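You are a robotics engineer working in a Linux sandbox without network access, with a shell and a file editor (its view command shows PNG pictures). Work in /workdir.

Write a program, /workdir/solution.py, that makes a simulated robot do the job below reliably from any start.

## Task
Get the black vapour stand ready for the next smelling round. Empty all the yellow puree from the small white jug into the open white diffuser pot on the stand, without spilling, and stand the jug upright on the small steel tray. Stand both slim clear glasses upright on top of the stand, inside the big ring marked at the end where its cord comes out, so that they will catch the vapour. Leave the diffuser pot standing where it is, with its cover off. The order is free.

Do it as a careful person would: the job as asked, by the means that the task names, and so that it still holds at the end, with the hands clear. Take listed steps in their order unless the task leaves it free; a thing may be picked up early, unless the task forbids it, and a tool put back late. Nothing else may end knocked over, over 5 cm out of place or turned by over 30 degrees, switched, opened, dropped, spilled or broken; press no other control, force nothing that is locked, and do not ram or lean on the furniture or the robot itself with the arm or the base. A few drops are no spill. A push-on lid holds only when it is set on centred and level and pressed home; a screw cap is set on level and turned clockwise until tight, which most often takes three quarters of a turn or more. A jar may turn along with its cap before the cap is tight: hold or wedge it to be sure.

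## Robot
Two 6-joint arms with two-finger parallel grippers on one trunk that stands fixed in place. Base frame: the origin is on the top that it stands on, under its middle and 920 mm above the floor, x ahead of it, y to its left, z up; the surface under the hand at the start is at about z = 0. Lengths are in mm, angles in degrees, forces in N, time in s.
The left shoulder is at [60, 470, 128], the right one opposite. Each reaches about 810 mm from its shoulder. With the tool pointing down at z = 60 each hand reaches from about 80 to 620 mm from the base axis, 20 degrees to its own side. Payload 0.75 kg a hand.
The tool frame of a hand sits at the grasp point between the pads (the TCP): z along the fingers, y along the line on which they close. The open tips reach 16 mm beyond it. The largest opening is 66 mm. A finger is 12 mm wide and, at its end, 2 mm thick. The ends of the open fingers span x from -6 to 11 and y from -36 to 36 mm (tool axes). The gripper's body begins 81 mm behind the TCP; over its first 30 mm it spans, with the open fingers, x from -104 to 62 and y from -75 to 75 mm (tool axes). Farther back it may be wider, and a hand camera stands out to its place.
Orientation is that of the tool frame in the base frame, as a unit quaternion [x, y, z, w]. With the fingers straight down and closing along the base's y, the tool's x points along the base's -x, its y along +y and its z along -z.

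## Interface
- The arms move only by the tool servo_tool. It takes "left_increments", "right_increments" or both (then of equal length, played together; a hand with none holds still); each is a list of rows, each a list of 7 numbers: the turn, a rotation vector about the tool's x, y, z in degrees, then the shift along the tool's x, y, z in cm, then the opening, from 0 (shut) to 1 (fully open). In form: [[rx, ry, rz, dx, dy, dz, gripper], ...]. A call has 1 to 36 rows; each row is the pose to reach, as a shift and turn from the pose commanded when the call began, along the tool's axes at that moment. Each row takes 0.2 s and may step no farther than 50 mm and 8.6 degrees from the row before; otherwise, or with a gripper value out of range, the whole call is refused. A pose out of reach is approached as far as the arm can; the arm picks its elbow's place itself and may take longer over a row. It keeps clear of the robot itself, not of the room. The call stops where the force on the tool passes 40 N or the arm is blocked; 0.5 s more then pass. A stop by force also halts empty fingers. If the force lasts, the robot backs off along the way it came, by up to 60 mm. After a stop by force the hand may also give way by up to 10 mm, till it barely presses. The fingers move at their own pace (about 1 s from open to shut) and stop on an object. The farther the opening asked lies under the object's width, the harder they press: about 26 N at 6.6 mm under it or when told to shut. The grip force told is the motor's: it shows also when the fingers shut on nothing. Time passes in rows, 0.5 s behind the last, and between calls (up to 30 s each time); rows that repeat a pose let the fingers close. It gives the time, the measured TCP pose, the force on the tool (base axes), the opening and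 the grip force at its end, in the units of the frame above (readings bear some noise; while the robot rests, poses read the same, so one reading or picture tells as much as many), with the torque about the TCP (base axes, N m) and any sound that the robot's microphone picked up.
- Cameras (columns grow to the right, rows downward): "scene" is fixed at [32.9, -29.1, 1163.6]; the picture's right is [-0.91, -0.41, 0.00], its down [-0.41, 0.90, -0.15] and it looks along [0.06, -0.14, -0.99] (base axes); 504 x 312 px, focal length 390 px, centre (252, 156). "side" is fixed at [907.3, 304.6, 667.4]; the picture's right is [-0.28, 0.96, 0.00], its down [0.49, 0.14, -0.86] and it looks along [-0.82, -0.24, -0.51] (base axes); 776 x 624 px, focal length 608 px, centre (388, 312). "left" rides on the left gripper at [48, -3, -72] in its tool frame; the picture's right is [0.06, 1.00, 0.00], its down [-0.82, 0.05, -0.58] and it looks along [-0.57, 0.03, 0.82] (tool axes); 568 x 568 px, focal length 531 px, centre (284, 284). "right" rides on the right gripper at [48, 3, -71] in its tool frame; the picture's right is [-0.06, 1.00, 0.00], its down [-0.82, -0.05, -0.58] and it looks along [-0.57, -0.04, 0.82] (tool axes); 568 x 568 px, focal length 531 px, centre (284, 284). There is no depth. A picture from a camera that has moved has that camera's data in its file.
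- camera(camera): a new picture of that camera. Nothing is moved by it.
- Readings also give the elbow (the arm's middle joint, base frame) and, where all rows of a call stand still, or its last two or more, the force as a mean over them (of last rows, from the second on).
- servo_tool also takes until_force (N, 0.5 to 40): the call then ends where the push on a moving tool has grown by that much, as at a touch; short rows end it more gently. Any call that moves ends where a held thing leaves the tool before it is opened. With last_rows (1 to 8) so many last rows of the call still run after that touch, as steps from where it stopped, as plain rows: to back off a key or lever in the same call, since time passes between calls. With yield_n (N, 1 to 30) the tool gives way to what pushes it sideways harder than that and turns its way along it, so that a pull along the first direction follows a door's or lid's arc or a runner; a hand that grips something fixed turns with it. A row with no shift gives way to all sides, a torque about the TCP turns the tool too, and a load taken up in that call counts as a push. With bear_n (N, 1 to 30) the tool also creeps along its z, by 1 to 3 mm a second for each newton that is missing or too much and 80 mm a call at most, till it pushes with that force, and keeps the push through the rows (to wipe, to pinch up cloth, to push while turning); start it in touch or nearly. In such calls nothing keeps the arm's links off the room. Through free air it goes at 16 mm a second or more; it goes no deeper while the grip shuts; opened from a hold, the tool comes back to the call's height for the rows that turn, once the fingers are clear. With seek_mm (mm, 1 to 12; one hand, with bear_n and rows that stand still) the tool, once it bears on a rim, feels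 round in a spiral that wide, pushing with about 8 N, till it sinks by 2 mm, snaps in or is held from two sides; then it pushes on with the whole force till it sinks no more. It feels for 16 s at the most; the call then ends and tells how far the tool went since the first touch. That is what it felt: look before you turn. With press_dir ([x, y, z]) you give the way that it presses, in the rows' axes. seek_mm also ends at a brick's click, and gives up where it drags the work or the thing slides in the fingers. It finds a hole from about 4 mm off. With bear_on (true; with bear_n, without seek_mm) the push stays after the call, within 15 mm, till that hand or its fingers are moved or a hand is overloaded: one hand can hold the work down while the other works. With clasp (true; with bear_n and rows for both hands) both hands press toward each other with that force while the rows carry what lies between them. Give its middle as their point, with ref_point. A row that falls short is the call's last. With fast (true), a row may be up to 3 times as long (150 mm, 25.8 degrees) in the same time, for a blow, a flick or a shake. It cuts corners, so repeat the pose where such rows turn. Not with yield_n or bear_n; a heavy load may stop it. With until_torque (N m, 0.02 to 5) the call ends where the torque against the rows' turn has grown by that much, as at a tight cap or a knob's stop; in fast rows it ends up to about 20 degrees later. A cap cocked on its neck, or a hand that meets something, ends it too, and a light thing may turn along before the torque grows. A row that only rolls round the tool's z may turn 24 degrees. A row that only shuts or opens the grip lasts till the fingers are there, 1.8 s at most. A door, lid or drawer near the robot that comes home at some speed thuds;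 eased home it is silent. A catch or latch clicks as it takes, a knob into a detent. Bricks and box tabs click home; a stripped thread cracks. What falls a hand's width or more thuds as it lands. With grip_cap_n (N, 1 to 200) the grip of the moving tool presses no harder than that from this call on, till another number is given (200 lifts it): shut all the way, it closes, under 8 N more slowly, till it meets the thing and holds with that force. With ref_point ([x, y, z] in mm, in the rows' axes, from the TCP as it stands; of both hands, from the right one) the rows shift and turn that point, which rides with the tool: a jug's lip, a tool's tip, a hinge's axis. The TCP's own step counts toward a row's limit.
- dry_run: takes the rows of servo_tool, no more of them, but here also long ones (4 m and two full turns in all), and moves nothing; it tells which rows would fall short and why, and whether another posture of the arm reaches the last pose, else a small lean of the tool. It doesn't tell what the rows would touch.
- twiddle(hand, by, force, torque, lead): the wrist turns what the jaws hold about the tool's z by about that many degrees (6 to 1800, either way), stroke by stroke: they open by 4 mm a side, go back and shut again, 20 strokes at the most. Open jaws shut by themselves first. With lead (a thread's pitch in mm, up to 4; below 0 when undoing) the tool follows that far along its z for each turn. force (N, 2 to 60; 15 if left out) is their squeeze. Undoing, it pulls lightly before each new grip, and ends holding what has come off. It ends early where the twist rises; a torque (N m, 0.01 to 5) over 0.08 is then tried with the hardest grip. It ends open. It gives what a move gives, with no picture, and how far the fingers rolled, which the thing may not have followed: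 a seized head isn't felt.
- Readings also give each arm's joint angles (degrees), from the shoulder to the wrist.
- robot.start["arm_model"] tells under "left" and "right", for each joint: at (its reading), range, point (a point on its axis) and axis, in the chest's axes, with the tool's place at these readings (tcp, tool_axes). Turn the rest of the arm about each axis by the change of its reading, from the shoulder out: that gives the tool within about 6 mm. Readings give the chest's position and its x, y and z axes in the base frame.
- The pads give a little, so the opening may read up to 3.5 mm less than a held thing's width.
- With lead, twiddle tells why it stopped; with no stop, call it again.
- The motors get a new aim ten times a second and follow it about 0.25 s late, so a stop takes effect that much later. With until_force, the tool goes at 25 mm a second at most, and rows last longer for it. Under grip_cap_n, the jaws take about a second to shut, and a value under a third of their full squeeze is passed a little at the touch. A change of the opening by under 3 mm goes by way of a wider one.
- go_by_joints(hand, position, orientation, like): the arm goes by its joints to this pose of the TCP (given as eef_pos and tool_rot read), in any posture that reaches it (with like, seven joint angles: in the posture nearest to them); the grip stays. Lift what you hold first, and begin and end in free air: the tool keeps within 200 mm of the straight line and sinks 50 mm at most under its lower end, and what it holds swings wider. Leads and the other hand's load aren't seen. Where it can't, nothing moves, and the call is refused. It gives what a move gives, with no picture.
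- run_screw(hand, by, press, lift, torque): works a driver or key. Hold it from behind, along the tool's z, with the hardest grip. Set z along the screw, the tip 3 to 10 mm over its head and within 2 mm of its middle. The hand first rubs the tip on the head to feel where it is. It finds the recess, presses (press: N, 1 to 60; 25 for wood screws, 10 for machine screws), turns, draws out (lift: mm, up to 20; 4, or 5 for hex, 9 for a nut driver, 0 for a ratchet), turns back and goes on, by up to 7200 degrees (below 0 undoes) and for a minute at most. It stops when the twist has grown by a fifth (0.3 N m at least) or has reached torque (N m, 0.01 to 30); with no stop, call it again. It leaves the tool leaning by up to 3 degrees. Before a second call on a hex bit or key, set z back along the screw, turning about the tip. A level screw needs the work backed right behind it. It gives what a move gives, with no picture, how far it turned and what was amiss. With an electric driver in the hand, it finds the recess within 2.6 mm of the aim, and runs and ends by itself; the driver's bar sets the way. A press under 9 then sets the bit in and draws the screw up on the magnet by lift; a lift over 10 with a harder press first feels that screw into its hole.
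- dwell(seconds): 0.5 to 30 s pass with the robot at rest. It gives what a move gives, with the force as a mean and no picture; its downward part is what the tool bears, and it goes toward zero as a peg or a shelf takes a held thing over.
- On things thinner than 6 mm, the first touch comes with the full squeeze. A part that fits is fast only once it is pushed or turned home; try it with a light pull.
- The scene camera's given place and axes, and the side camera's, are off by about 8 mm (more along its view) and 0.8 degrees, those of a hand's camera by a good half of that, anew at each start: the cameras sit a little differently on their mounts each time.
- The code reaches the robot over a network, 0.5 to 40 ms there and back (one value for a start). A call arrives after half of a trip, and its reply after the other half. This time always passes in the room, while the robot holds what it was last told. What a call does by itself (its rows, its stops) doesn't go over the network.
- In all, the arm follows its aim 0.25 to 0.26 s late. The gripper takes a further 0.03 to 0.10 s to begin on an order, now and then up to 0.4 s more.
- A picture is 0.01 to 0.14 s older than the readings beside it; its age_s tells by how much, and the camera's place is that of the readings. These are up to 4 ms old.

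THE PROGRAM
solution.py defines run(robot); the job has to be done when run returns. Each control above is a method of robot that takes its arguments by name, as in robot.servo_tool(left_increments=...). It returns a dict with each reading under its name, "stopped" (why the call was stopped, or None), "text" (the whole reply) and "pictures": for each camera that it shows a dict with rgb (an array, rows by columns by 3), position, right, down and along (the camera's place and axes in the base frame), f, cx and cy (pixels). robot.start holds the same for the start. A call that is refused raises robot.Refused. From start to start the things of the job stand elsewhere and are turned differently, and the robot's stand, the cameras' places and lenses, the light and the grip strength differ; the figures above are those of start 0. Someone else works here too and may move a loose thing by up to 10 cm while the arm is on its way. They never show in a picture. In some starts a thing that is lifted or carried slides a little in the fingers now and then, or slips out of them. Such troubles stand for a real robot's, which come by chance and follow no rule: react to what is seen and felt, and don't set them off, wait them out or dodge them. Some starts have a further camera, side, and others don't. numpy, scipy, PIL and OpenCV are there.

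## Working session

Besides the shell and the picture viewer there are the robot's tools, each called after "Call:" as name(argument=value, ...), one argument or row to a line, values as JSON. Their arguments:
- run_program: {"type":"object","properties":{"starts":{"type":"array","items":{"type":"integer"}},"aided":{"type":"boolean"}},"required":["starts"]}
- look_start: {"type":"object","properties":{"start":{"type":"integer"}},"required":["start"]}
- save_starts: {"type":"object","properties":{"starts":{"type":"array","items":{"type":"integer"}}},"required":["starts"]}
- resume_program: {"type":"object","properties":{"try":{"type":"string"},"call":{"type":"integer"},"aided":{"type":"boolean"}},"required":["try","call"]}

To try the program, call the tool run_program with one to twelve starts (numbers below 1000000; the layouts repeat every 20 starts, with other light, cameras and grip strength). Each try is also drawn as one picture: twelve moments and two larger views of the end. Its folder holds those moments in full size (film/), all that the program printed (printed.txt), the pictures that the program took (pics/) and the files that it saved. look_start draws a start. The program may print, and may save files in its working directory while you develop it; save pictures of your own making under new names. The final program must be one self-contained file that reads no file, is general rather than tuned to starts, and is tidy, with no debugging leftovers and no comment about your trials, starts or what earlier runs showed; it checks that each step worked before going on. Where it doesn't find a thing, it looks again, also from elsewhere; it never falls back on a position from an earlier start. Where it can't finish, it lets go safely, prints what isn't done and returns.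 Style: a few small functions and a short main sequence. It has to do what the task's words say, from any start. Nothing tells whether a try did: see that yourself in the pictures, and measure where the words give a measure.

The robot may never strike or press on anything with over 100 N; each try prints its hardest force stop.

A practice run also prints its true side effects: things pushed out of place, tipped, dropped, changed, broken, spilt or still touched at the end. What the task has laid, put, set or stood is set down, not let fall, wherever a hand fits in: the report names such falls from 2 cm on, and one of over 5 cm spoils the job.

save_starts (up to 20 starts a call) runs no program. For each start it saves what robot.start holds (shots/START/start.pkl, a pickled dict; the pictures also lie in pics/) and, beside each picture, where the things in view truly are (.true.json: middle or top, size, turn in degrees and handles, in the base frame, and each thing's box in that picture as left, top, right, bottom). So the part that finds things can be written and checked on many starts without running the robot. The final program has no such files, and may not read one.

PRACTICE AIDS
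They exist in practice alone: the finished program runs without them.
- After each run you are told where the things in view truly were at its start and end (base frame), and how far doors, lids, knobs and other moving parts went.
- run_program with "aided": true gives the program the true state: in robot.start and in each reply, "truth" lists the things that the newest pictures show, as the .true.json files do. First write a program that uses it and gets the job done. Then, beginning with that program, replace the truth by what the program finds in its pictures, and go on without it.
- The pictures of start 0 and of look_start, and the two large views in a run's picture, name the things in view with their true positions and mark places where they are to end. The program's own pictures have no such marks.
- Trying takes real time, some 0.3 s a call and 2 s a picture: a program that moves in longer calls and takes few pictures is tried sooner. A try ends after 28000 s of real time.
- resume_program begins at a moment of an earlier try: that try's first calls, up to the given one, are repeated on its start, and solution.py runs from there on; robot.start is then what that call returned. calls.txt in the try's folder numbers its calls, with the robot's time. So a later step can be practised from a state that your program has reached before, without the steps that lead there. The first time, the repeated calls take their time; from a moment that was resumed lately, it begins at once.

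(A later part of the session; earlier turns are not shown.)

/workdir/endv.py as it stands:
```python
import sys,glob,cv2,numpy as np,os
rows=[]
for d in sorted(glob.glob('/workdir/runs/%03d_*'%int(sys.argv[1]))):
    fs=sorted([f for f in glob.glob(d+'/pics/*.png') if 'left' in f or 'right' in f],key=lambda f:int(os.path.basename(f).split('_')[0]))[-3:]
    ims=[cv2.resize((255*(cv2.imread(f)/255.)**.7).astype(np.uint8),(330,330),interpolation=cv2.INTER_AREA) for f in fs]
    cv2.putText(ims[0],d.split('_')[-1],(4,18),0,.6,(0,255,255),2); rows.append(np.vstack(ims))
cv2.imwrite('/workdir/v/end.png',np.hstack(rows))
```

View /workdir/runs/049_start227/film.png

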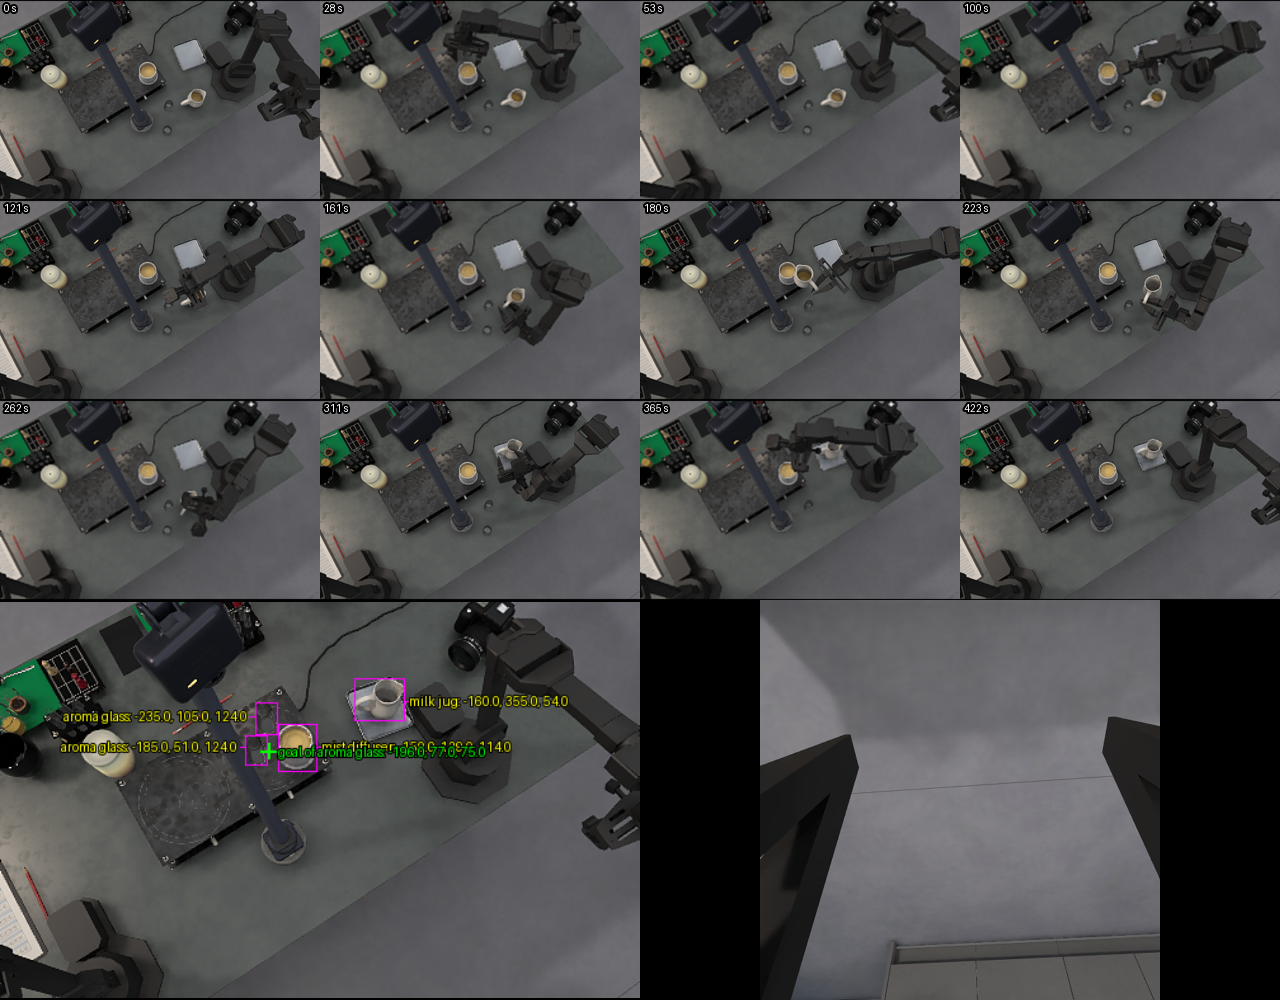

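View /workdir/v/end.png

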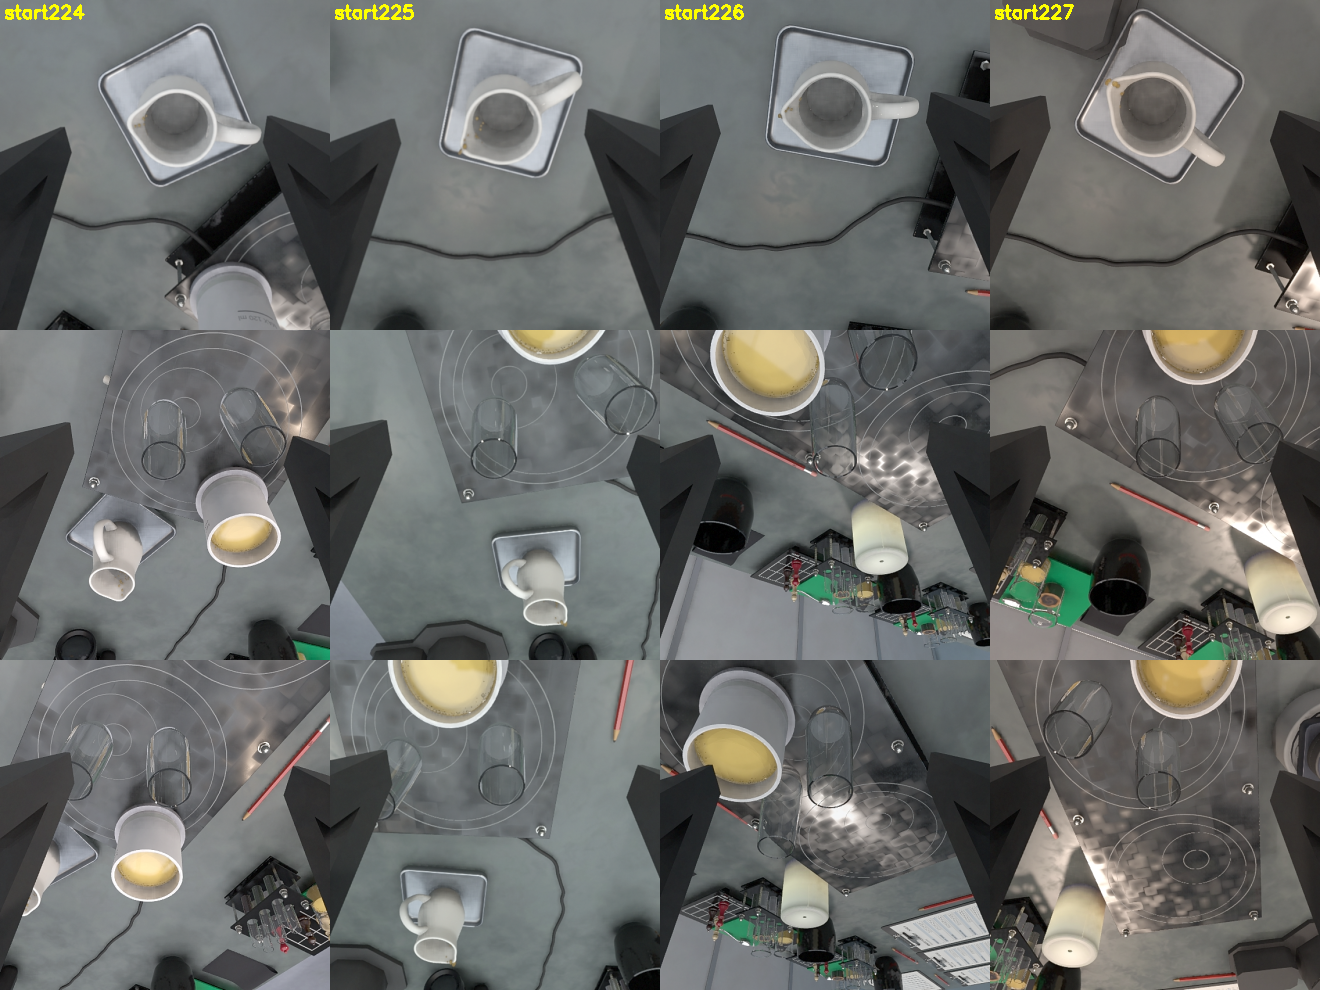

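Call:
run_program(
  starts=[228,229,230,231,232,233],
)

```text
start 228: the program ran to its end; ended at 340 s after 279 calls; force stops 0; side effects: none; picture: runs/050_start228/film.png
truly, at the start (base frame, mm): milk jug middle [86.0, -180.0, 50.0], turned -135.0 degrees; mist diffuser middle [263.0, 169.0, 114.0], turned -152.0 degrees; catch tray top [259.0, -122.0, 4.0], turned -112.0 degrees; aroma glass middle [69.0, 106.0, 49.0], turned -176.0 degrees; second vapour ring top [296.0, 123.0, 75.0], turned -90.0 degrees; aroma glass middle [-3.0, 246.0, 49.0], turned 146.0 degrees; black photo camera middle [275.0, -468.0, 56.0], turned -165.0 degrees; diffuser cover middle [480.0, 430.0, 52.0], turned -90.0 degrees; black vapour stand middle [296.0, 230.0, 43.0], turned -90.0 degrees; water test tube middle [591.0, 459.0, 54.0], turned -92.0 degrees; pear juice test tube middle [592.0, 487.0, 54.0], turned -92.0 degrees; water test tube middle [590.0, 432.0, 54.0], turned -92.0 degrees; water test tube middle [606.0, -451.0, 54.0], turned -91.0 degrees; water test tube middle [607.0, -424.0, 54.0], turned -91.0 degrees; pencil middle [280.0, 725.0, 4.0], turned -2.0 degrees; black vapour stand cord middle [456.0, -386.0, -48.0]
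truly, at the end (base frame, mm): milk jug middle [248.0, -112.0, 54.0], turned 143.0 degrees; mist diffuser middle [263.0, 169.0, 114.0], turned -152.0 degrees; aroma glass middle [338.0, 99.0, 124.0], turned -107.0 degrees; second vapour ring top [296.0, 123.0, 75.0], turned -90.0 degrees; aroma glass middle [265.0, 86.0, 124.0], turned 156.0 degrees; black photo camera middle [275.0, -468.0, 56.0], turned -165.0 degrees; diffuser cover middle [480.0, 430.0, 52.0], turned -90.0 degrees; black vapour stand middle [296.0, 230.0, 43.0], turned -90.0 degrees; water test tube middle [591.0, 459.0, 54.0], turned -92.0 degrees; water test tube middle [590.0, 432.0, 54.0], turned -92.0 degrees; pear juice test tube middle [592.0, 487.0, 54.0], turned -92.0 degrees; water test tube middle [606.0, -451.0, 54.0], turned -91.0 degrees; water test tube middle [607.0, -424.0, 54.0], turned -91.0 degrees; black vapour stand cord middle [456.0, -386.0, -48.0]; pear juice test tube middle [607.0, -396.0, 54.0], turned -91.0 degrees; pencil middle [280.0, 725.0, 4.0], turned -2.0 degrees
truly, parts that move: second mist switch turns from 0 (shut) to 50 (open) degrees: -0 at the start, -0 to -0 on the way, -0 at the end; first mist switch turns from 0 (shut) to 50 (open) degrees: -0 at the start, -0 to -0 on the way, -0 at the end
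All done.

start 229: the program ran to its end; ended at 348 s after 292 calls; force stops 0; side effects: none; picture: runs/050_start229/film.png
truly, at the start (base frame, mm): milk jug middle [151.0, -268.0, 50.0], turned -88.0 degrees; mist diffuser middle [288.0, 58.0, 114.0], turned -42.0 degrees; catch tray top [272.0, -256.0, 4.0], turned 93.0 degrees; aroma glass middle [98.0, 60.0, 49.0], turned -79.0 degrees; second vapour ring top [296.0, 23.0, 75.0], turned -90.0 degrees; aroma glass middle [136.0, 218.0, 49.0], turned 111.0 degrees; black photo camera middle [275.0, -568.0, 56.0], turned -165.0 degrees; diffuser cover middle [480.0, 330.0, 52.0], turned -90.0 degrees; pencil middle [280.0, 625.0, 4.0], turned -2.0 degrees; grinder catch tray middle [272.0, -256.0, 7.0], turned 93.0 degrees; black tasting cup middle [585.0, 506.0, 50.0], turned -90.0 degrees; black vapour stand cord middle [456.0, -486.0, -48.0]; pear juice test tube middle [592.0, 387.0, 54.0], turned -92.0 degrees; pear juice test tube middle [607.0, -496.0, 54.0], turned -91.0 degrees; water test tube middle [607.0, -524.0, 54.0], turned -91.0 degrees; water test tube middle [591.0, 359.0, 54.0], turned -92.0 degrees
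truly, at the end (base frame, mm): milk jug middle [264.0, -239.0, 54.0], turned 109.0 degrees; mist diffuser middle [288.0, 58.0, 114.0], turned -42.0 degrees; catch tray top [272.0, -256.0, 4.0], turned 93.0 degrees; aroma glass middle [354.0, 36.0, 124.0], turned -29.0 degrees; second vapour ring top [296.0, 23.0, 75.0], turned -90.0 degrees; aroma glass middle [277.0, -16.0, 124.0], turned 64.0 degrees; black photo camera middle [275.0, -568.0, 56.0], turned -165.0 degrees; diffuser cover middle [480.0, 330.0, 52.0], turned -90.0 degrees; pencil middle [280.0, 625.0, 4.0], turned -2.0 degrees; grinder catch tray middle [272.0, -256.0, 7.0], turned 93.0 degrees; black tasting cup middle [585.0, 506.0, 50.0], turned -90.0 degrees; black vapour stand cord middle [456.0, -486.0, -48.0]; pear juice test tube middle [592.0, 387.0, 54.0], turned -92.0 degrees; pear juice test tube middle [607.0, -496.0, 54.0], turned -91.0 degrees; water test tube middle [607.0, -524.0, 54.0], turned -91.0 degrees; water test tube middle [591.0, 359.0, 54.0], turned -92.0 degrees
truly, parts that move: first mist switch turns from 0 (shut) to 50 (open) degrees: -0 at the start, -0 to -0 on the way, -0 at the end; second mist switch turns from 0 (shut) to 50 (open) degrees: -0 at the start, -0 to -0 on the way, -0 at the end
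All done.

start 230: the program ran to its end; ended at 358 s after 299 calls; force stops 0; side effects: none; picture: runs/050_start230/film.png
truly, at the start (base frame, mm): milk jug middle [94.0, -262.0, 50.0], turned 176.0 degrees; mist diffuser middle [296.0, 16.0, 114.0], turned 76.0 degrees; catch tray top [260.0, -210.0, 4.0], turned -90.0 degrees; aroma glass middle [139.0, 3.0, 49.0], turned 151.0 degrees; aroma glass middle [27.0, 174.0, 49.0], turned -105.0 degrees; diffuser cover middle [480.0, 330.0, 52.0], turned -90.0 degrees; pencil middle [280.0, 625.0, 4.0], turned -2.0 degrees; black tasting cup middle [585.0, 506.0, 50.0], turned -90.0 degrees; pear juice test tube middle [592.0, 387.0, 54.0], turned -92.0 degrees; grinder catch tray middle [260.0, -210.0, 7.0], turned -90.0 degrees; water test tube middle [591.0, 359.0, 54.0], turned -92.0 degrees; water test tube middle [590.0, 332.0, 54.0], turned -92.0 degrees; cherry juice test tube middle [615.0, 386.0, 54.0], turned -92.0 degrees; lime syrup test tube middle [614.0, 358.0, 54.0], turned -92.0 degrees; lime syrup test tube middle [613.0, 331.0, 54.0], turned -92.0 degrees; test tube rack middle [602.0, 358.0, 39.0], turned -92.0 degrees
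truly, at the end (base frame, mm): milk jug middle [259.0, -198.0, 54.0], turned 102.0 degrees; mist diffuser middle [296.0, 16.0, 114.0], turned 76.0 degrees; aroma glass middle [254.0, 72.0, 124.0], turned 141.0 degrees; aroma glass middle [336.0, 73.0, 124.0], turned -133.0 degrees; black photo camera middle [275.0, -568.0, 56.0], turned -165.0 degrees; diffuser cover middle [480.0, 330.0, 52.0], turned -90.0 degrees; pencil middle [280.0, 625.0, 4.0], turned -2.0 degrees; black tasting cup middle [585.0, 506.0, 50.0], turned -90.0 degrees; black vapour stand cord middle [456.0, -486.0, -48.0]; pear juice test tube middle [592.0, 387.0, 54.0], turned -92.0 degrees; pear juice test tube middle [607.0, -496.0, 54.0], turned -91.0 degrees; water test tube middle [591.0, 359.0, 54.0], turned -92.0 degrees; water test tube middle [607.0, -524.0, 54.0], turned -91.0 degrees; water test tube middle [606.0, -551.0, 54.0], turned -91.0 degrees; water test tube middle [590.0, 332.0, 54.0], turned -92.0 degrees; grinder catch tray middle [260.0, -210.0, 7.0], turned -90.0 degrees
truly, parts that move: second mist switch turns from 0 (shut) to 50 (open) degrees: -0 at the start, -0 to -0 on the way, -0 at the end; first mist switch turns from 0 (shut) to 50 (open) degrees: -0 at the start, -0 to -0 on the way, -0 at the end
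All done.

start 231: the program ran to its end; ended at 312 s after 274 calls; force stops 0; side effects: none; picture: runs/050_start231/film.png
truly, at the start (base frame, mm): milk jug middle [38.0, -167.0, 50.0], turned -64.0 degrees; mist diffuser middle [289.0, 99.0, 114.0], turned -2.0 degrees; catch tray top [230.0, -220.0, 4.0], turned -122.0 degrees; aroma glass middle [49.0, 88.0, 49.0], turned 7.0 degrees; second vapour ring top [296.0, 23.0, 75.0], turned -90.0 degrees; aroma glass middle [142.0, 173.0, 49.0], turned 143.0 degrees; black photo camera middle [275.0, -568.0, 56.0], turned -165.0 degrees; diffuser cover middle [480.0, 330.0, 52.0], turned -90.0 degrees; pencil middle [280.0, 625.0, 4.0], turned -2.0 degrees; black tasting cup middle [585.0, 506.0, 50.0], turned -90.0 degrees; pear juice test tube middle [592.0, 387.0, 54.0], turned -92.0 degrees; black vapour stand cord middle [456.0, -486.0, -48.0]; pear juice test tube middle [607.0, -496.0, 54.0], turned -91.0 degrees; water test tube middle [591.0, 359.0, 54.0], turned -92.0 degrees; grinder catch tray middle [230.0, -220.0, 7.0], turned -122.0 degrees; water test tube middle [607.0, -524.0, 54.0], turned -91.0 degrees
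truly, at the end (base frame, mm): milk jug middle [221.0, -236.0, 54.0], turned -110.0 degrees; mist diffuser middle [289.0, 99.0, 114.0], turned -2.0 degrees; catch tray top [230.0, -220.0, 4.0], turned -122.0 degrees; aroma glass middle [343.0, 34.0, 124.0], turned 57.0 degrees; second vapour ring top [296.0, 23.0, 75.0], turned -90.0 degrees; aroma glass middle [247.0, 33.0, 124.0], turned -146.0 degrees; black photo camera middle [275.0, -568.0, 56.0], turned -165.0 degrees; diffuser cover middle [480.0, 330.0, 52.0], turned -90.0 degrees; pencil middle [280.0, 625.0, 4.0], turned -2.0 degrees; black vapour stand cord middle [456.0, -486.0, -48.0]; pear juice test tube middle [607.0, -496.0, 54.0], turned -91.0 degrees; black tasting cup middle [585.0, 506.0, 50.0], turned -90.0 degrees; water test tube middle [607.0, -524.0, 54.0], turned -91.0 degrees; water test tube middle [606.0, -551.0, 54.0], turned -91.0 degrees; pear juice test tube middle [592.0, 387.0, 54.0], turned -92.0 degrees; water test tube middle [591.0, 359.0, 54.0], turned -92.0 degrees
truly, parts that move: second mist switch turns from 0 (shut) to 50 (open) degrees: -0 at the start, -0 to -0 on the way, -0 at the end; first mist switch turns from 0 (shut) to 50 (open) degrees: -0 at the start, -0 to -0 on the way, -0 at the end
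All done.

start 232: the program ran to its end; ended at 355 s after 302 calls; force stops 0; side effects: none; picture: runs/050_start232/film.png
truly, at the start (base frame, mm): milk jug middle [99.0, -167.0, 50.0], turned 73.0 degrees; mist diffuser middle [244.0, 140.0, 114.0], turned -37.0 degrees; catch tray top [253.0, -181.0, 4.0], turned 176.0 degrees; aroma glass middle [67.0, 86.0, 49.0], turned -72.0 degrees; second vapour ring top [296.0, 123.0, 75.0], turned -90.0 degrees; aroma glass middle [137.0, 297.0, 49.0], turned 103.0 degrees; black photo camera middle [275.0, -468.0, 56.0], turned -165.0 degrees; diffuser cover middle [480.0, 430.0, 52.0], turned -90.0 degrees; black vapour stand middle [296.0, 230.0, 43.0], turned -90.0 degrees; water test tube middle [591.0, 459.0, 54.0], turned -92.0 degrees; pear juice test tube middle [592.0, 487.0, 54.0], turned -92.0 degrees; water test tube middle [590.0, 432.0, 54.0], turned -92.0 degrees; water test tube middle [606.0, -451.0, 54.0], turned -91.0 degrees; pencil middle [280.0, 725.0, 4.0], turned -2.0 degrees; water test tube middle [607.0, -424.0, 54.0], turned -91.0 degrees; black vapour stand cord middle [456.0, -386.0, -48.0]
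truly, at the end (base frame, mm): milk jug middle [239.0, -171.0, 54.0], turned 124.0 degrees; mist diffuser middle [244.0, 140.0, 114.0], turned -37.0 degrees; catch tray top [253.0, -181.0, 4.0], turned 176.0 degrees; aroma glass middle [293.0, 77.0, 124.0], turned -64.0 degrees; second vapour ring top [296.0, 123.0, 75.0], turned -90.0 degrees; aroma glass middle [325.0, 158.0, 124.0], turned 149.0 degrees; black photo camera middle [275.0, -468.0, 56.0], turned -165.0 degrees; diffuser cover middle [480.0, 430.0, 52.0], turned -90.0 degrees; black vapour stand middle [296.0, 230.0, 43.0], turned -90.0 degrees; water test tube middle [591.0, 459.0, 54.0], turned -92.0 degrees; water test tube middle [590.0, 432.0, 54.0], turned -92.0 degrees; pear juice test tube middle [592.0, 487.0, 54.0], turned -92.0 degrees; water test tube middle [606.0, -451.0, 54.0], turned -91.0 degrees; water test tube middle [607.0, -424.0, 54.0], turned -91.0 degrees; black vapour stand cord middle [456.0, -386.0, -48.0]; lime syrup test tube middle [614.0, 458.0, 54.0], turned -92.0 degrees
truly, parts that move: second mist switch turns from 0 (shut) to 50 (open) degrees: -0 at the start, -0 to -0 on the way, -0 at the end; first mist switch turns from 0 (shut) to 50 (open) degrees: -0 at the start, -0 to -0 on the way, -0 at the end
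All done.

start 233: the program ran to its end; ended at 342 s after 285 calls; force stops 0; side effects: none; picture: runs/050_start233/film.png
truly, at the start (base frame, mm): milk jug middle [9.0, -302.0, 50.0], turned 8.0 degrees; mist diffuser middle [254.0, -132.0, 114.0], turned -141.0 degrees; catch tray top [266.0, -516.0, 4.0], turned -178.0 degrees; aroma glass middle [-2.0, -165.0, 49.0], turned 156.0 degrees; second vapour ring top [296.0, -177.0, 75.0], turned -90.0 degrees; aroma glass middle [75.0, -66.0, 49.0], turned 165.0 degrees; pencil middle [280.0, 425.0, 4.0], turned -2.0 degrees; judge 3 score sheet middle [321.0, 575.0, 3.0]; judge 3 clipboard middle [330.0, 575.0, 7.0], turned -89.0 degrees; judge 3 clipboard clip middle [450.0, 577.0, 8.0], turned to 1.2 degrees (shut 0.0, open 34.0); water test tube middle [590.0, 503.0, 54.0], turned -88.0 degrees; water test tube middle [589.0, 531.0, 54.0], turned -88.0 degrees; pear juice test tube middle [588.0, 558.0, 54.0], turned -88.0 degrees; lime syrup test tube middle [613.0, 504.0, 54.0], turned -88.0 degrees; lime syrup test tube middle [612.0, 531.0, 54.0], turned -88.0 degrees; cherry juice test tube middle [611.0, 559.0, 54.0], turned -88.0 degrees
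truly, at the end (base frame, mm): milk jug middle [280.0, -511.0, 54.0], turned -16.0 degrees; mist diffuser middle [254.0, -132.0, 114.0], turned -141.0 degrees; catch tray top [266.0, -516.0, 4.0], turned -178.0 degrees; aroma glass middle [265.0, -213.0, 124.0], turned 147.0 degrees; second vapour ring top [296.0, -177.0, 75.0], turned -90.0 degrees; aroma glass middle [336.0, -150.0, 124.0], turned 155.0 degrees; pencil middle [280.0, 425.0, 4.0], turned -2.0 degrees; grinder catch tray middle [266.0, -516.0, 7.0], turned -178.0 degrees; judge 3 score sheet middle [321.0, 575.0, 3.0]; judge 3 clipboard middle [330.0, 575.0, 7.0], turned -89.0 degrees; judge 3 clipboard clip middle [450.0, 577.0, 8.0], turned to 1.2 degrees (shut 0.0, open 34.0); water test tube middle [590.0, 503.0, 54.0], turned -88.0 degrees; water test tube middle [589.0, 531.0, 54.0], turned -88.0 degrees; pear juice test tube middle [588.0, 558.0, 54.0], turned -88.0 degrees; black photo camera middle [275.0, -768.0, 56.0], turned -165.0 degrees; black tasting cup middle [610.0, -550.0, 50.0], turned -90.0 degrees
truly, parts that move: judge 3 clipboard clip turns from 0 (shut) to 34 (open) degrees: 1.2 at the start, 1.2 to 1.2 on the way, 1.2 at the end; second mist switch turns from 0 (shut) to 50 (open) degrees: -0 at the start, -0 to -0 on the way, -0 at the end; first mist switch turns from 0 (shut) to 50 (open) degrees: -0 at the start, -0 to -0 on the way, -0 at the end
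All done.
```

```bash
cd /workdir && python3 endv.py 50
```

```text
(no output)
```

View /workdir/v/end.png

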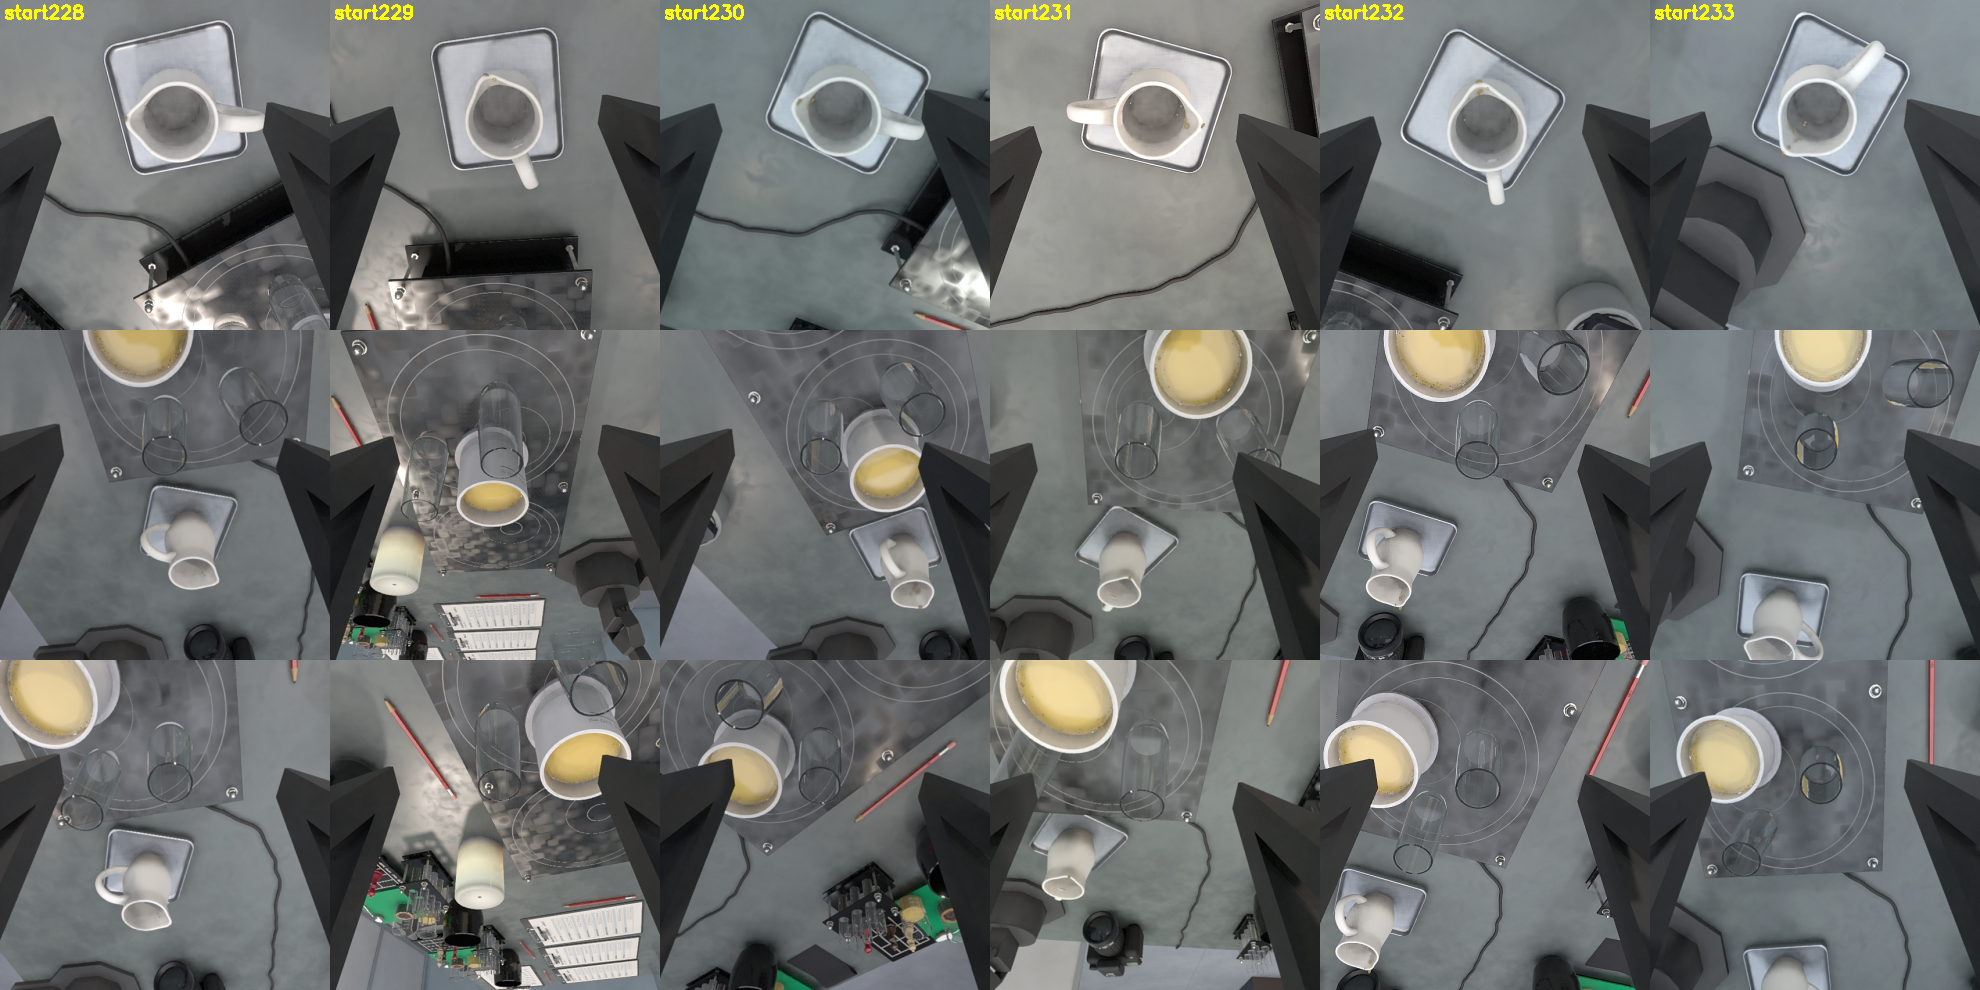

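Call:
run_program(
  starts=[234,235,236,237,238,239],
)

```text
start 234: the program ran to its end; ended at 380 s after 324 calls; force stops 0; side effects: none; picture: runs/051_start234/film.png
truly, at the start (base frame, mm): milk jug middle [23.0, -179.0, 50.0], turned -102.0 degrees; mist diffuser middle [285.0, -9.0, 114.0], turned -130.0 degrees; catch tray top [247.0, -232.0, 4.0], turned -176.0 degrees; aroma glass middle [15.0, 102.0, 49.0], turned 82.0 degrees; second vapour ring top [296.0, 23.0, 75.0], turned -90.0 degrees; aroma glass middle [55.0, 165.0, 49.0], turned 162.0 degrees; black photo camera middle [275.0, -568.0, 56.0], turned -165.0 degrees; diffuser cover middle [480.0, 330.0, 52.0], turned -90.0 degrees; pencil middle [280.0, 625.0, 4.0], turned -2.0 degrees; first mist switch middle [187.0, 230.0, 30.0], turned to -0.0 degrees (shut 0.0, open 50.0); black tasting cup middle [585.0, 506.0, 50.0], turned -90.0 degrees; grinder catch tray middle [247.0, -232.0, 7.0], turned -176.0 degrees; black vapour stand cord middle [456.0, -486.0, -48.0]; pear juice test tube middle [592.0, 387.0, 54.0], turned -92.0 degrees; pear juice test tube middle [607.0, -496.0, 54.0], turned -91.0 degrees; water test tube middle [591.0, 359.0, 54.0], turned -92.0 degrees
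truly, at the end (base frame, mm): milk jug middle [236.0, -217.0, 54.0], turned 121.0 degrees; mist diffuser middle [285.0, -9.0, 114.0], turned -130.0 degrees; catch tray top [247.0, -232.0, 4.0], turned -176.0 degrees; aroma glass middle [240.0, 55.0, 124.0], turned 152.0 degrees; second vapour ring top [296.0, 23.0, 75.0], turned -90.0 degrees; aroma glass middle [309.0, 70.0, 124.0], turned 148.0 degrees; black photo camera middle [275.0, -568.0, 56.0], turned -165.0 degrees; diffuser cover middle [480.0, 330.0, 52.0], turned -90.0 degrees; pencil middle [280.0, 625.0, 4.0], turned -2.0 degrees; first mist switch middle [187.0, 230.0, 30.0], turned to -0.0 degrees (shut 0.0, open 50.0); black vapour stand cord middle [456.0, -486.0, -48.0]; grinder catch tray middle [247.0, -232.0, 7.0], turned -176.0 degrees; pear juice test tube middle [607.0, -496.0, 54.0], turned -91.0 degrees; water test tube middle [607.0, -524.0, 54.0], turned -91.0 degrees; water test tube middle [606.0, -551.0, 54.0], turned -91.0 degrees; cherry juice test tube middle [630.0, -497.0, 54.0], turned -91.0 degrees
truly, parts that move: first mist switch turns from 0 (shut) to 50 (open) degrees: -0 at the start, -0 to -0 on the way, -0 at the end; second mist switch turns from 0 (shut) to 50 (open) degrees: -0 at the start, -0 to -0 on the way, -0 at the end
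empty the jug and stand it on the tray: the jug has swung in the fingers
All done.

start 235: the program ran to its end; ended at 303 s after 258 calls; force stops 0; side effects: none; picture: runs/051_start235/film.png
truly, at the start (base frame, mm): milk jug middle [3.0, -153.0, 50.0], turned -62.0 degrees; mist diffuser middle [345.0, 43.0, 114.0], turned -177.0 degrees; catch tray top [256.0, -237.0, 4.0], turned -87.0 degrees; aroma glass middle [143.0, 108.0, 49.0], turned 22.0 degrees; second vapour ring top [296.0, 23.0, 75.0], turned -90.0 degrees; aroma glass middle [91.0, 226.0, 49.0], turned -127.0 degrees; black photo camera middle [275.0, -568.0, 56.0], turned -165.0 degrees; diffuser cover middle [480.0, 330.0, 52.0], turned -90.0 degrees; pencil middle [280.0, 625.0, 4.0], turned -2.0 degrees; grinder catch tray middle [256.0, -237.0, 7.0], turned -87.0 degrees; black tasting cup middle [585.0, 506.0, 50.0], turned -90.0 degrees; black vapour stand cord middle [456.0, -486.0, -48.0]; pear juice test tube middle [592.0, 387.0, 54.0], turned -92.0 degrees; pear juice test tube middle [607.0, -496.0, 54.0], turned -91.0 degrees; water test tube middle [607.0, -524.0, 54.0], turned -91.0 degrees; water test tube middle [591.0, 359.0, 54.0], turned -92.0 degrees
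truly, at the end (base frame, mm): milk jug middle [246.0, -248.0, 54.0], turned -116.0 degrees; mist diffuser middle [345.0, 43.0, 114.0], turned -177.0 degrees; aroma glass middle [258.0, -16.0, 124.0], turned -28.0 degrees; second vapour ring top [296.0, 23.0, 75.0], turned -90.0 degrees; aroma glass middle [262.0, 63.0, 124.0], turned -47.0 degrees; black photo camera middle [275.0, -568.0, 56.0], turned -165.0 degrees; diffuser cover middle [480.0, 330.0, 52.0], turned -90.0 degrees; pencil middle [280.0, 625.0, 4.0], turned -2.0 degrees; black tasting cup middle [585.0, 506.0, 50.0], turned -90.0 degrees; grinder catch tray middle [255.0, -237.0, 7.0], turned -87.0 degrees; pear juice test tube middle [592.0, 387.0, 54.0], turned -92.0 degrees; black vapour stand cord middle [456.0, -486.0, -48.0]; water test tube middle [591.0, 359.0, 54.0], turned -92.0 degrees; pear juice test tube middle [607.0, -496.0, 54.0], turned -91.0 degrees; water test tube middle [607.0, -524.0, 54.0], turned -91.0 degrees; water test tube middle [606.0, -551.0, 54.0], turned -91.0 degrees
truly, parts that move: second mist switch turns from 0 (shut) to 50 (open) degrees: -0 at the start, -0 to -0 on the way, -0 at the end; first mist switch turns from 0 (shut) to 50 (open) degrees: -0 at the start, -0 to -0 on the way, -0 at the end
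All done.

start 236: the program ran to its end; ended at 299 s after 253 calls; force stops 0; side effects: none; picture: runs/051_start236/film.png
truly, at the start (base frame, mm): milk jug middle [111.0, -120.0, 50.0], turned 14.0 degrees; mist diffuser middle [327.0, 182.0, 114.0], turned -27.0 degrees; catch tray top [260.0, -110.0, 4.0], turned -90.0 degrees; aroma glass middle [80.0, 84.0, 49.0], turned 53.0 degrees; second vapour ring top [296.0, 123.0, 75.0], turned -90.0 degrees; aroma glass middle [129.0, 240.0, 49.0], turned 16.0 degrees; black photo camera middle [275.0, -468.0, 56.0], turned -165.0 degrees; diffuser cover middle [480.0, 430.0, 52.0], turned -90.0 degrees; black vapour stand middle [296.0, 230.0, 43.0], turned -90.0 degrees; water test tube middle [591.0, 459.0, 54.0], turned -92.0 degrees; water test tube middle [590.0, 432.0, 54.0], turned -92.0 degrees; pear juice test tube middle [592.0, 487.0, 54.0], turned -92.0 degrees; water test tube middle [606.0, -451.0, 54.0], turned -91.0 degrees; water test tube middle [607.0, -424.0, 54.0], turned -91.0 degrees; black vapour stand cord middle [456.0, -386.0, -48.0]; pencil middle [280.0, 725.0, 4.0], turned -2.0 degrees
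truly, at the end (base frame, mm): milk jug middle [276.0, -104.0, 54.0], turned 36.0 degrees; mist diffuser middle [327.0, 182.0, 114.0], turned -27.0 degrees; catch tray top [260.0, -110.0, 4.0], turned -90.0 degrees; aroma glass middle [253.0, 99.0, 124.0], turned 64.0 degrees; second vapour ring top [296.0, 123.0, 75.0], turned -90.0 degrees; aroma glass middle [309.0, 80.0, 124.0], turned 7.0 degrees; black photo camera middle [275.0, -468.0, 56.0], turned -165.0 degrees; diffuser cover middle [480.0, 430.0, 52.0], turned -90.0 degrees; black vapour stand middle [296.0, 230.0, 43.0], turned -90.0 degrees; water test tube middle [591.0, 459.0, 54.0], turned -92.0 degrees; pear juice test tube middle [592.0, 487.0, 54.0], turned -92.0 degrees; water test tube middle [590.0, 432.0, 54.0], turned -92.0 degrees; water test tube middle [606.0, -451.0, 54.0], turned -91.0 degrees; water test tube middle [607.0, -424.0, 54.0], turned -91.0 degrees; lime syrup test tube middle [614.0, 458.0, 54.0], turned -92.0 degrees; black vapour stand cord middle [456.0, -386.0, -48.0]
truly, parts that move: first mist switch turns from 0 (shut) to 50 (open) degrees: -0 at the start, -0 to -0 on the way, -0 at the end; second mist switch turns from 0 (shut) to 50 (open) degrees: -0 at the start, -0 to -0 on the way, -0 at the end
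All done.

start 237: the program ran to its end; ended at 344 s after 288 calls; force stops 0; side effects: none; picture: runs/051_start237/film.png
truly, at the start (base frame, mm): milk jug middle [111.0, -137.0, 50.0], turned -159.0 degrees; mist diffuser middle [328.0, 116.0, 114.0], turned -159.0 degrees; catch tray top [268.0, -73.0, 4.0], turned 1.0 degrees; aroma glass middle [80.0, 62.0, 49.0], turned 130.0 degrees; second vapour ring top [296.0, 123.0, 75.0], turned -90.0 degrees; aroma glass middle [118.0, 255.0, 49.0], turned 80.0 degrees; black photo camera middle [275.0, -468.0, 56.0], turned -165.0 degrees; diffuser cover middle [480.0, 430.0, 52.0], turned -90.0 degrees; black vapour stand middle [296.0, 230.0, 43.0], turned -90.0 degrees; water test tube middle [591.0, 459.0, 54.0], turned -92.0 degrees; pear juice test tube middle [592.0, 487.0, 54.0], turned -92.0 degrees; water test tube middle [590.0, 432.0, 54.0], turned -92.0 degrees; water test tube middle [606.0, -451.0, 54.0], turned -91.0 degrees; pencil middle [280.0, 725.0, 4.0], turned -2.0 degrees; water test tube middle [607.0, -424.0, 54.0], turned -91.0 degrees; black vapour stand cord middle [456.0, -386.0, -48.0]
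truly, at the end (base frame, mm): milk jug middle [254.0, -62.0, 54.0], turned 151.0 degrees; mist diffuser middle [328.0, 116.0, 114.0], turned -159.0 degrees; aroma glass middle [296.0, 185.0, 124.0], turned -141.0 degrees; second vapour ring top [296.0, 123.0, 75.0], turned -90.0 degrees; aroma glass middle [247.0, 131.0, 124.0], turned 110.0 degrees; black photo camera middle [275.0, -468.0, 56.0], turned -165.0 degrees; diffuser cover middle [480.0, 430.0, 52.0], turned -90.0 degrees; black vapour stand middle [296.0, 230.0, 43.0], turned -90.0 degrees; water test tube middle [591.0, 459.0, 54.0], turned -92.0 degrees; water test tube middle [590.0, 432.0, 54.0], turned -92.0 degrees; pear juice test tube middle [592.0, 487.0, 54.0], turned -92.0 degrees; water test tube middle [606.0, -451.0, 54.0], turned -91.0 degrees; water test tube middle [607.0, -424.0, 54.0], turned -91.0 degrees; black vapour stand cord middle [456.0, -386.0, -48.0]; pear juice test tube middle [607.0, -396.0, 54.0], turned -91.0 degrees; pencil middle [280.0, 725.0, 4.0], turned -2.0 degrees
truly, parts that move: first mist switch turns from 0 (shut) to 50 (open) degrees: -0 at the start, -0 to -0 on the way, -0 at the end; second mist switch turns from 0 (shut) to 50 (open) degrees: -0 at the start, -0 to -0 on the way, -0 at the end
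All done.

start 238: the program ran to its end; ended at 310 s after 259 calls; force stops 0; side effects: none; picture: runs/051_start238/film.png
truly, at the start (base frame, mm): milk jug middle [94.0, -136.0, 50.0], turned -144.0 degrees; mist diffuser middle [295.0, 40.0, 114.0], turned 125.0 degrees; catch tray top [260.0, -261.0, 4.0], turned -5.0 degrees; aroma glass middle [141.0, 12.0, 49.0], turned -61.0 degrees; second vapour ring top [296.0, 73.0, 75.0], turned -90.0 degrees; aroma glass middle [37.0, 188.0, 49.0], turned 13.0 degrees; black photo camera middle [275.0, -518.0, 56.0], turned -165.0 degrees; diffuser cover middle [480.0, 380.0, 52.0], turned -90.0 degrees; pencil middle [280.0, 675.0, 4.0], turned -2.0 degrees; grinder catch tray middle [260.0, -261.0, 7.0], turned -5.0 degrees; pear juice test tube middle [592.0, 437.0, 54.0], turned -92.0 degrees; water test tube middle [591.0, 409.0, 54.0], turned -92.0 degrees; water test tube middle [590.0, 382.0, 54.0], turned -92.0 degrees; black vapour stand middle [296.0, 180.0, 43.0], turned -90.0 degrees; black vapour stand cord middle [456.0, -436.0, -48.0]; water test tube middle [607.0, -474.0, 54.0], turned -91.0 degrees
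truly, at the end (base frame, mm): milk jug middle [251.0, -251.0, 54.0], turned 122.0 degrees; mist diffuser middle [295.0, 40.0, 114.0], turned 125.0 degrees; catch tray top [260.0, -261.0, 4.0], turned -5.0 degrees; aroma glass middle [348.0, 106.0, 124.0], turned -29.0 degrees; second vapour ring top [296.0, 73.0, 75.0], turned -90.0 degrees; aroma glass middle [295.0, 122.0, 124.0], turned 23.0 degrees; black photo camera middle [275.0, -518.0, 56.0], turned -165.0 degrees; diffuser cover middle [480.0, 380.0, 52.0], turned -90.0 degrees; pencil middle [280.0, 675.0, 4.0], turned -2.0 degrees; grinder catch tray middle [260.0, -261.0, 7.0], turned -5.0 degrees; black vapour stand cord middle [456.0, -436.0, -48.0]; black vapour stand middle [296.0, 180.0, 43.0], turned -90.0 degrees; water test tube middle [590.0, 382.0, 54.0], turned -92.0 degrees; water test tube middle [607.0, -474.0, 54.0], turned -91.0 degrees; water test tube middle [606.0, -501.0, 54.0], turned -91.0 degrees; pear juice test tube middle [607.0, -446.0, 54.0], turned -91.0 degrees
truly, parts that move: second mist switch turns from 0 (shut) to 50 (open) degrees: -0 at the start, -0 to -0 on the way, -0 at the end; first mist switch turns from 0 (shut) to 50 (open) degrees: -0 at the start, -0 to -0 on the way, -0 at the end
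All done.

start 239: the program ran to its end; ended at 308 s after 265 calls; force stops 0; side effects: none; picture: runs/051_start239/film.png
truly, at the start (base frame, mm): milk jug middle [109.0, -228.0, 50.0], turned 89.0 degrees; mist diffuser middle [283.0, 101.0, 114.0], turned 143.0 degrees; catch tray top [253.0, -260.0, 4.0], turned -26.0 degrees; aroma glass middle [97.0, -33.0, 49.0], turned -160.0 degrees; second vapour ring top [296.0, 23.0, 75.0], turned -90.0 degrees; aroma glass middle [85.0, 55.0, 49.0], turned -50.0 degrees; diffuser cover middle [480.0, 330.0, 52.0], turned -90.0 degrees; pencil middle [280.0, 625.0, 4.0], turned -2.0 degrees; first mist switch middle [187.0, 230.0, 30.0], turned to -0.0 degrees (shut 0.0, open 50.0); black tasting cup middle [585.0, 506.0, 50.0], turned -90.0 degrees; pear juice test tube middle [592.0, 387.0, 54.0], turned -92.0 degrees; water test tube middle [591.0, 359.0, 54.0], turned -92.0 degrees; grinder catch tray middle [253.0, -260.0, 7.0], turned -26.0 degrees; water test tube middle [590.0, 332.0, 54.0], turned -92.0 degrees; cherry juice test tube middle [615.0, 386.0, 54.0], turned -92.0 degrees; black photo camera middle [275.0, -568.0, 56.0], turned -165.0 degrees
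truly, at the end (base frame, mm): milk jug middle [241.0, -249.0, 54.0], turned 120.0 degrees; mist diffuser middle [283.0, 101.0, 114.0], turned 143.0 degrees; catch tray top [253.0, -260.0, 4.0], turned -26.0 degrees; aroma glass middle [271.0, -41.0, 124.0], turned -174.0 degrees; second vapour ring top [296.0, 23.0, 75.0], turned -90.0 degrees; aroma glass middle [236.0, 42.0, 124.0], turned -18.0 degrees; black photo camera middle [275.0, -568.0, 56.0], turned -165.0 degrees; diffuser cover middle [480.0, 330.0, 52.0], turned -90.0 degrees; pencil middle [280.0, 625.0, 4.0], turned -2.0 degrees; grinder catch tray middle [253.0, -260.0, 7.0], turned -26.0 degrees; black vapour stand cord middle [456.0, -486.0, -48.0]; first mist switch middle [187.0, 230.0, 30.0], turned to -0.0 degrees (shut 0.0, open 50.0); pear juice test tube middle [607.0, -496.0, 54.0], turned -91.0 degrees; black tasting cup middle [585.0, 506.0, 50.0], turned -90.0 degrees; water test tube middle [607.0, -524.0, 54.0], turned -91.0 degrees; pear juice test tube middle [592.0, 387.0, 54.0], turned -92.0 degrees
truly, parts that move: first mist switch turns from 0 (shut) to 50 (open) degrees: -0 at the start, -0 to -0 on the way, -0 at the end; second mist switch turns from 0 (shut) to 50 (open) degrees: -0 at the start, -0 to -0 on the way, -0 at the end
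All done.
```

```bash
cd /workdir && python3 endv.py 51
```

```text
(no output)
```

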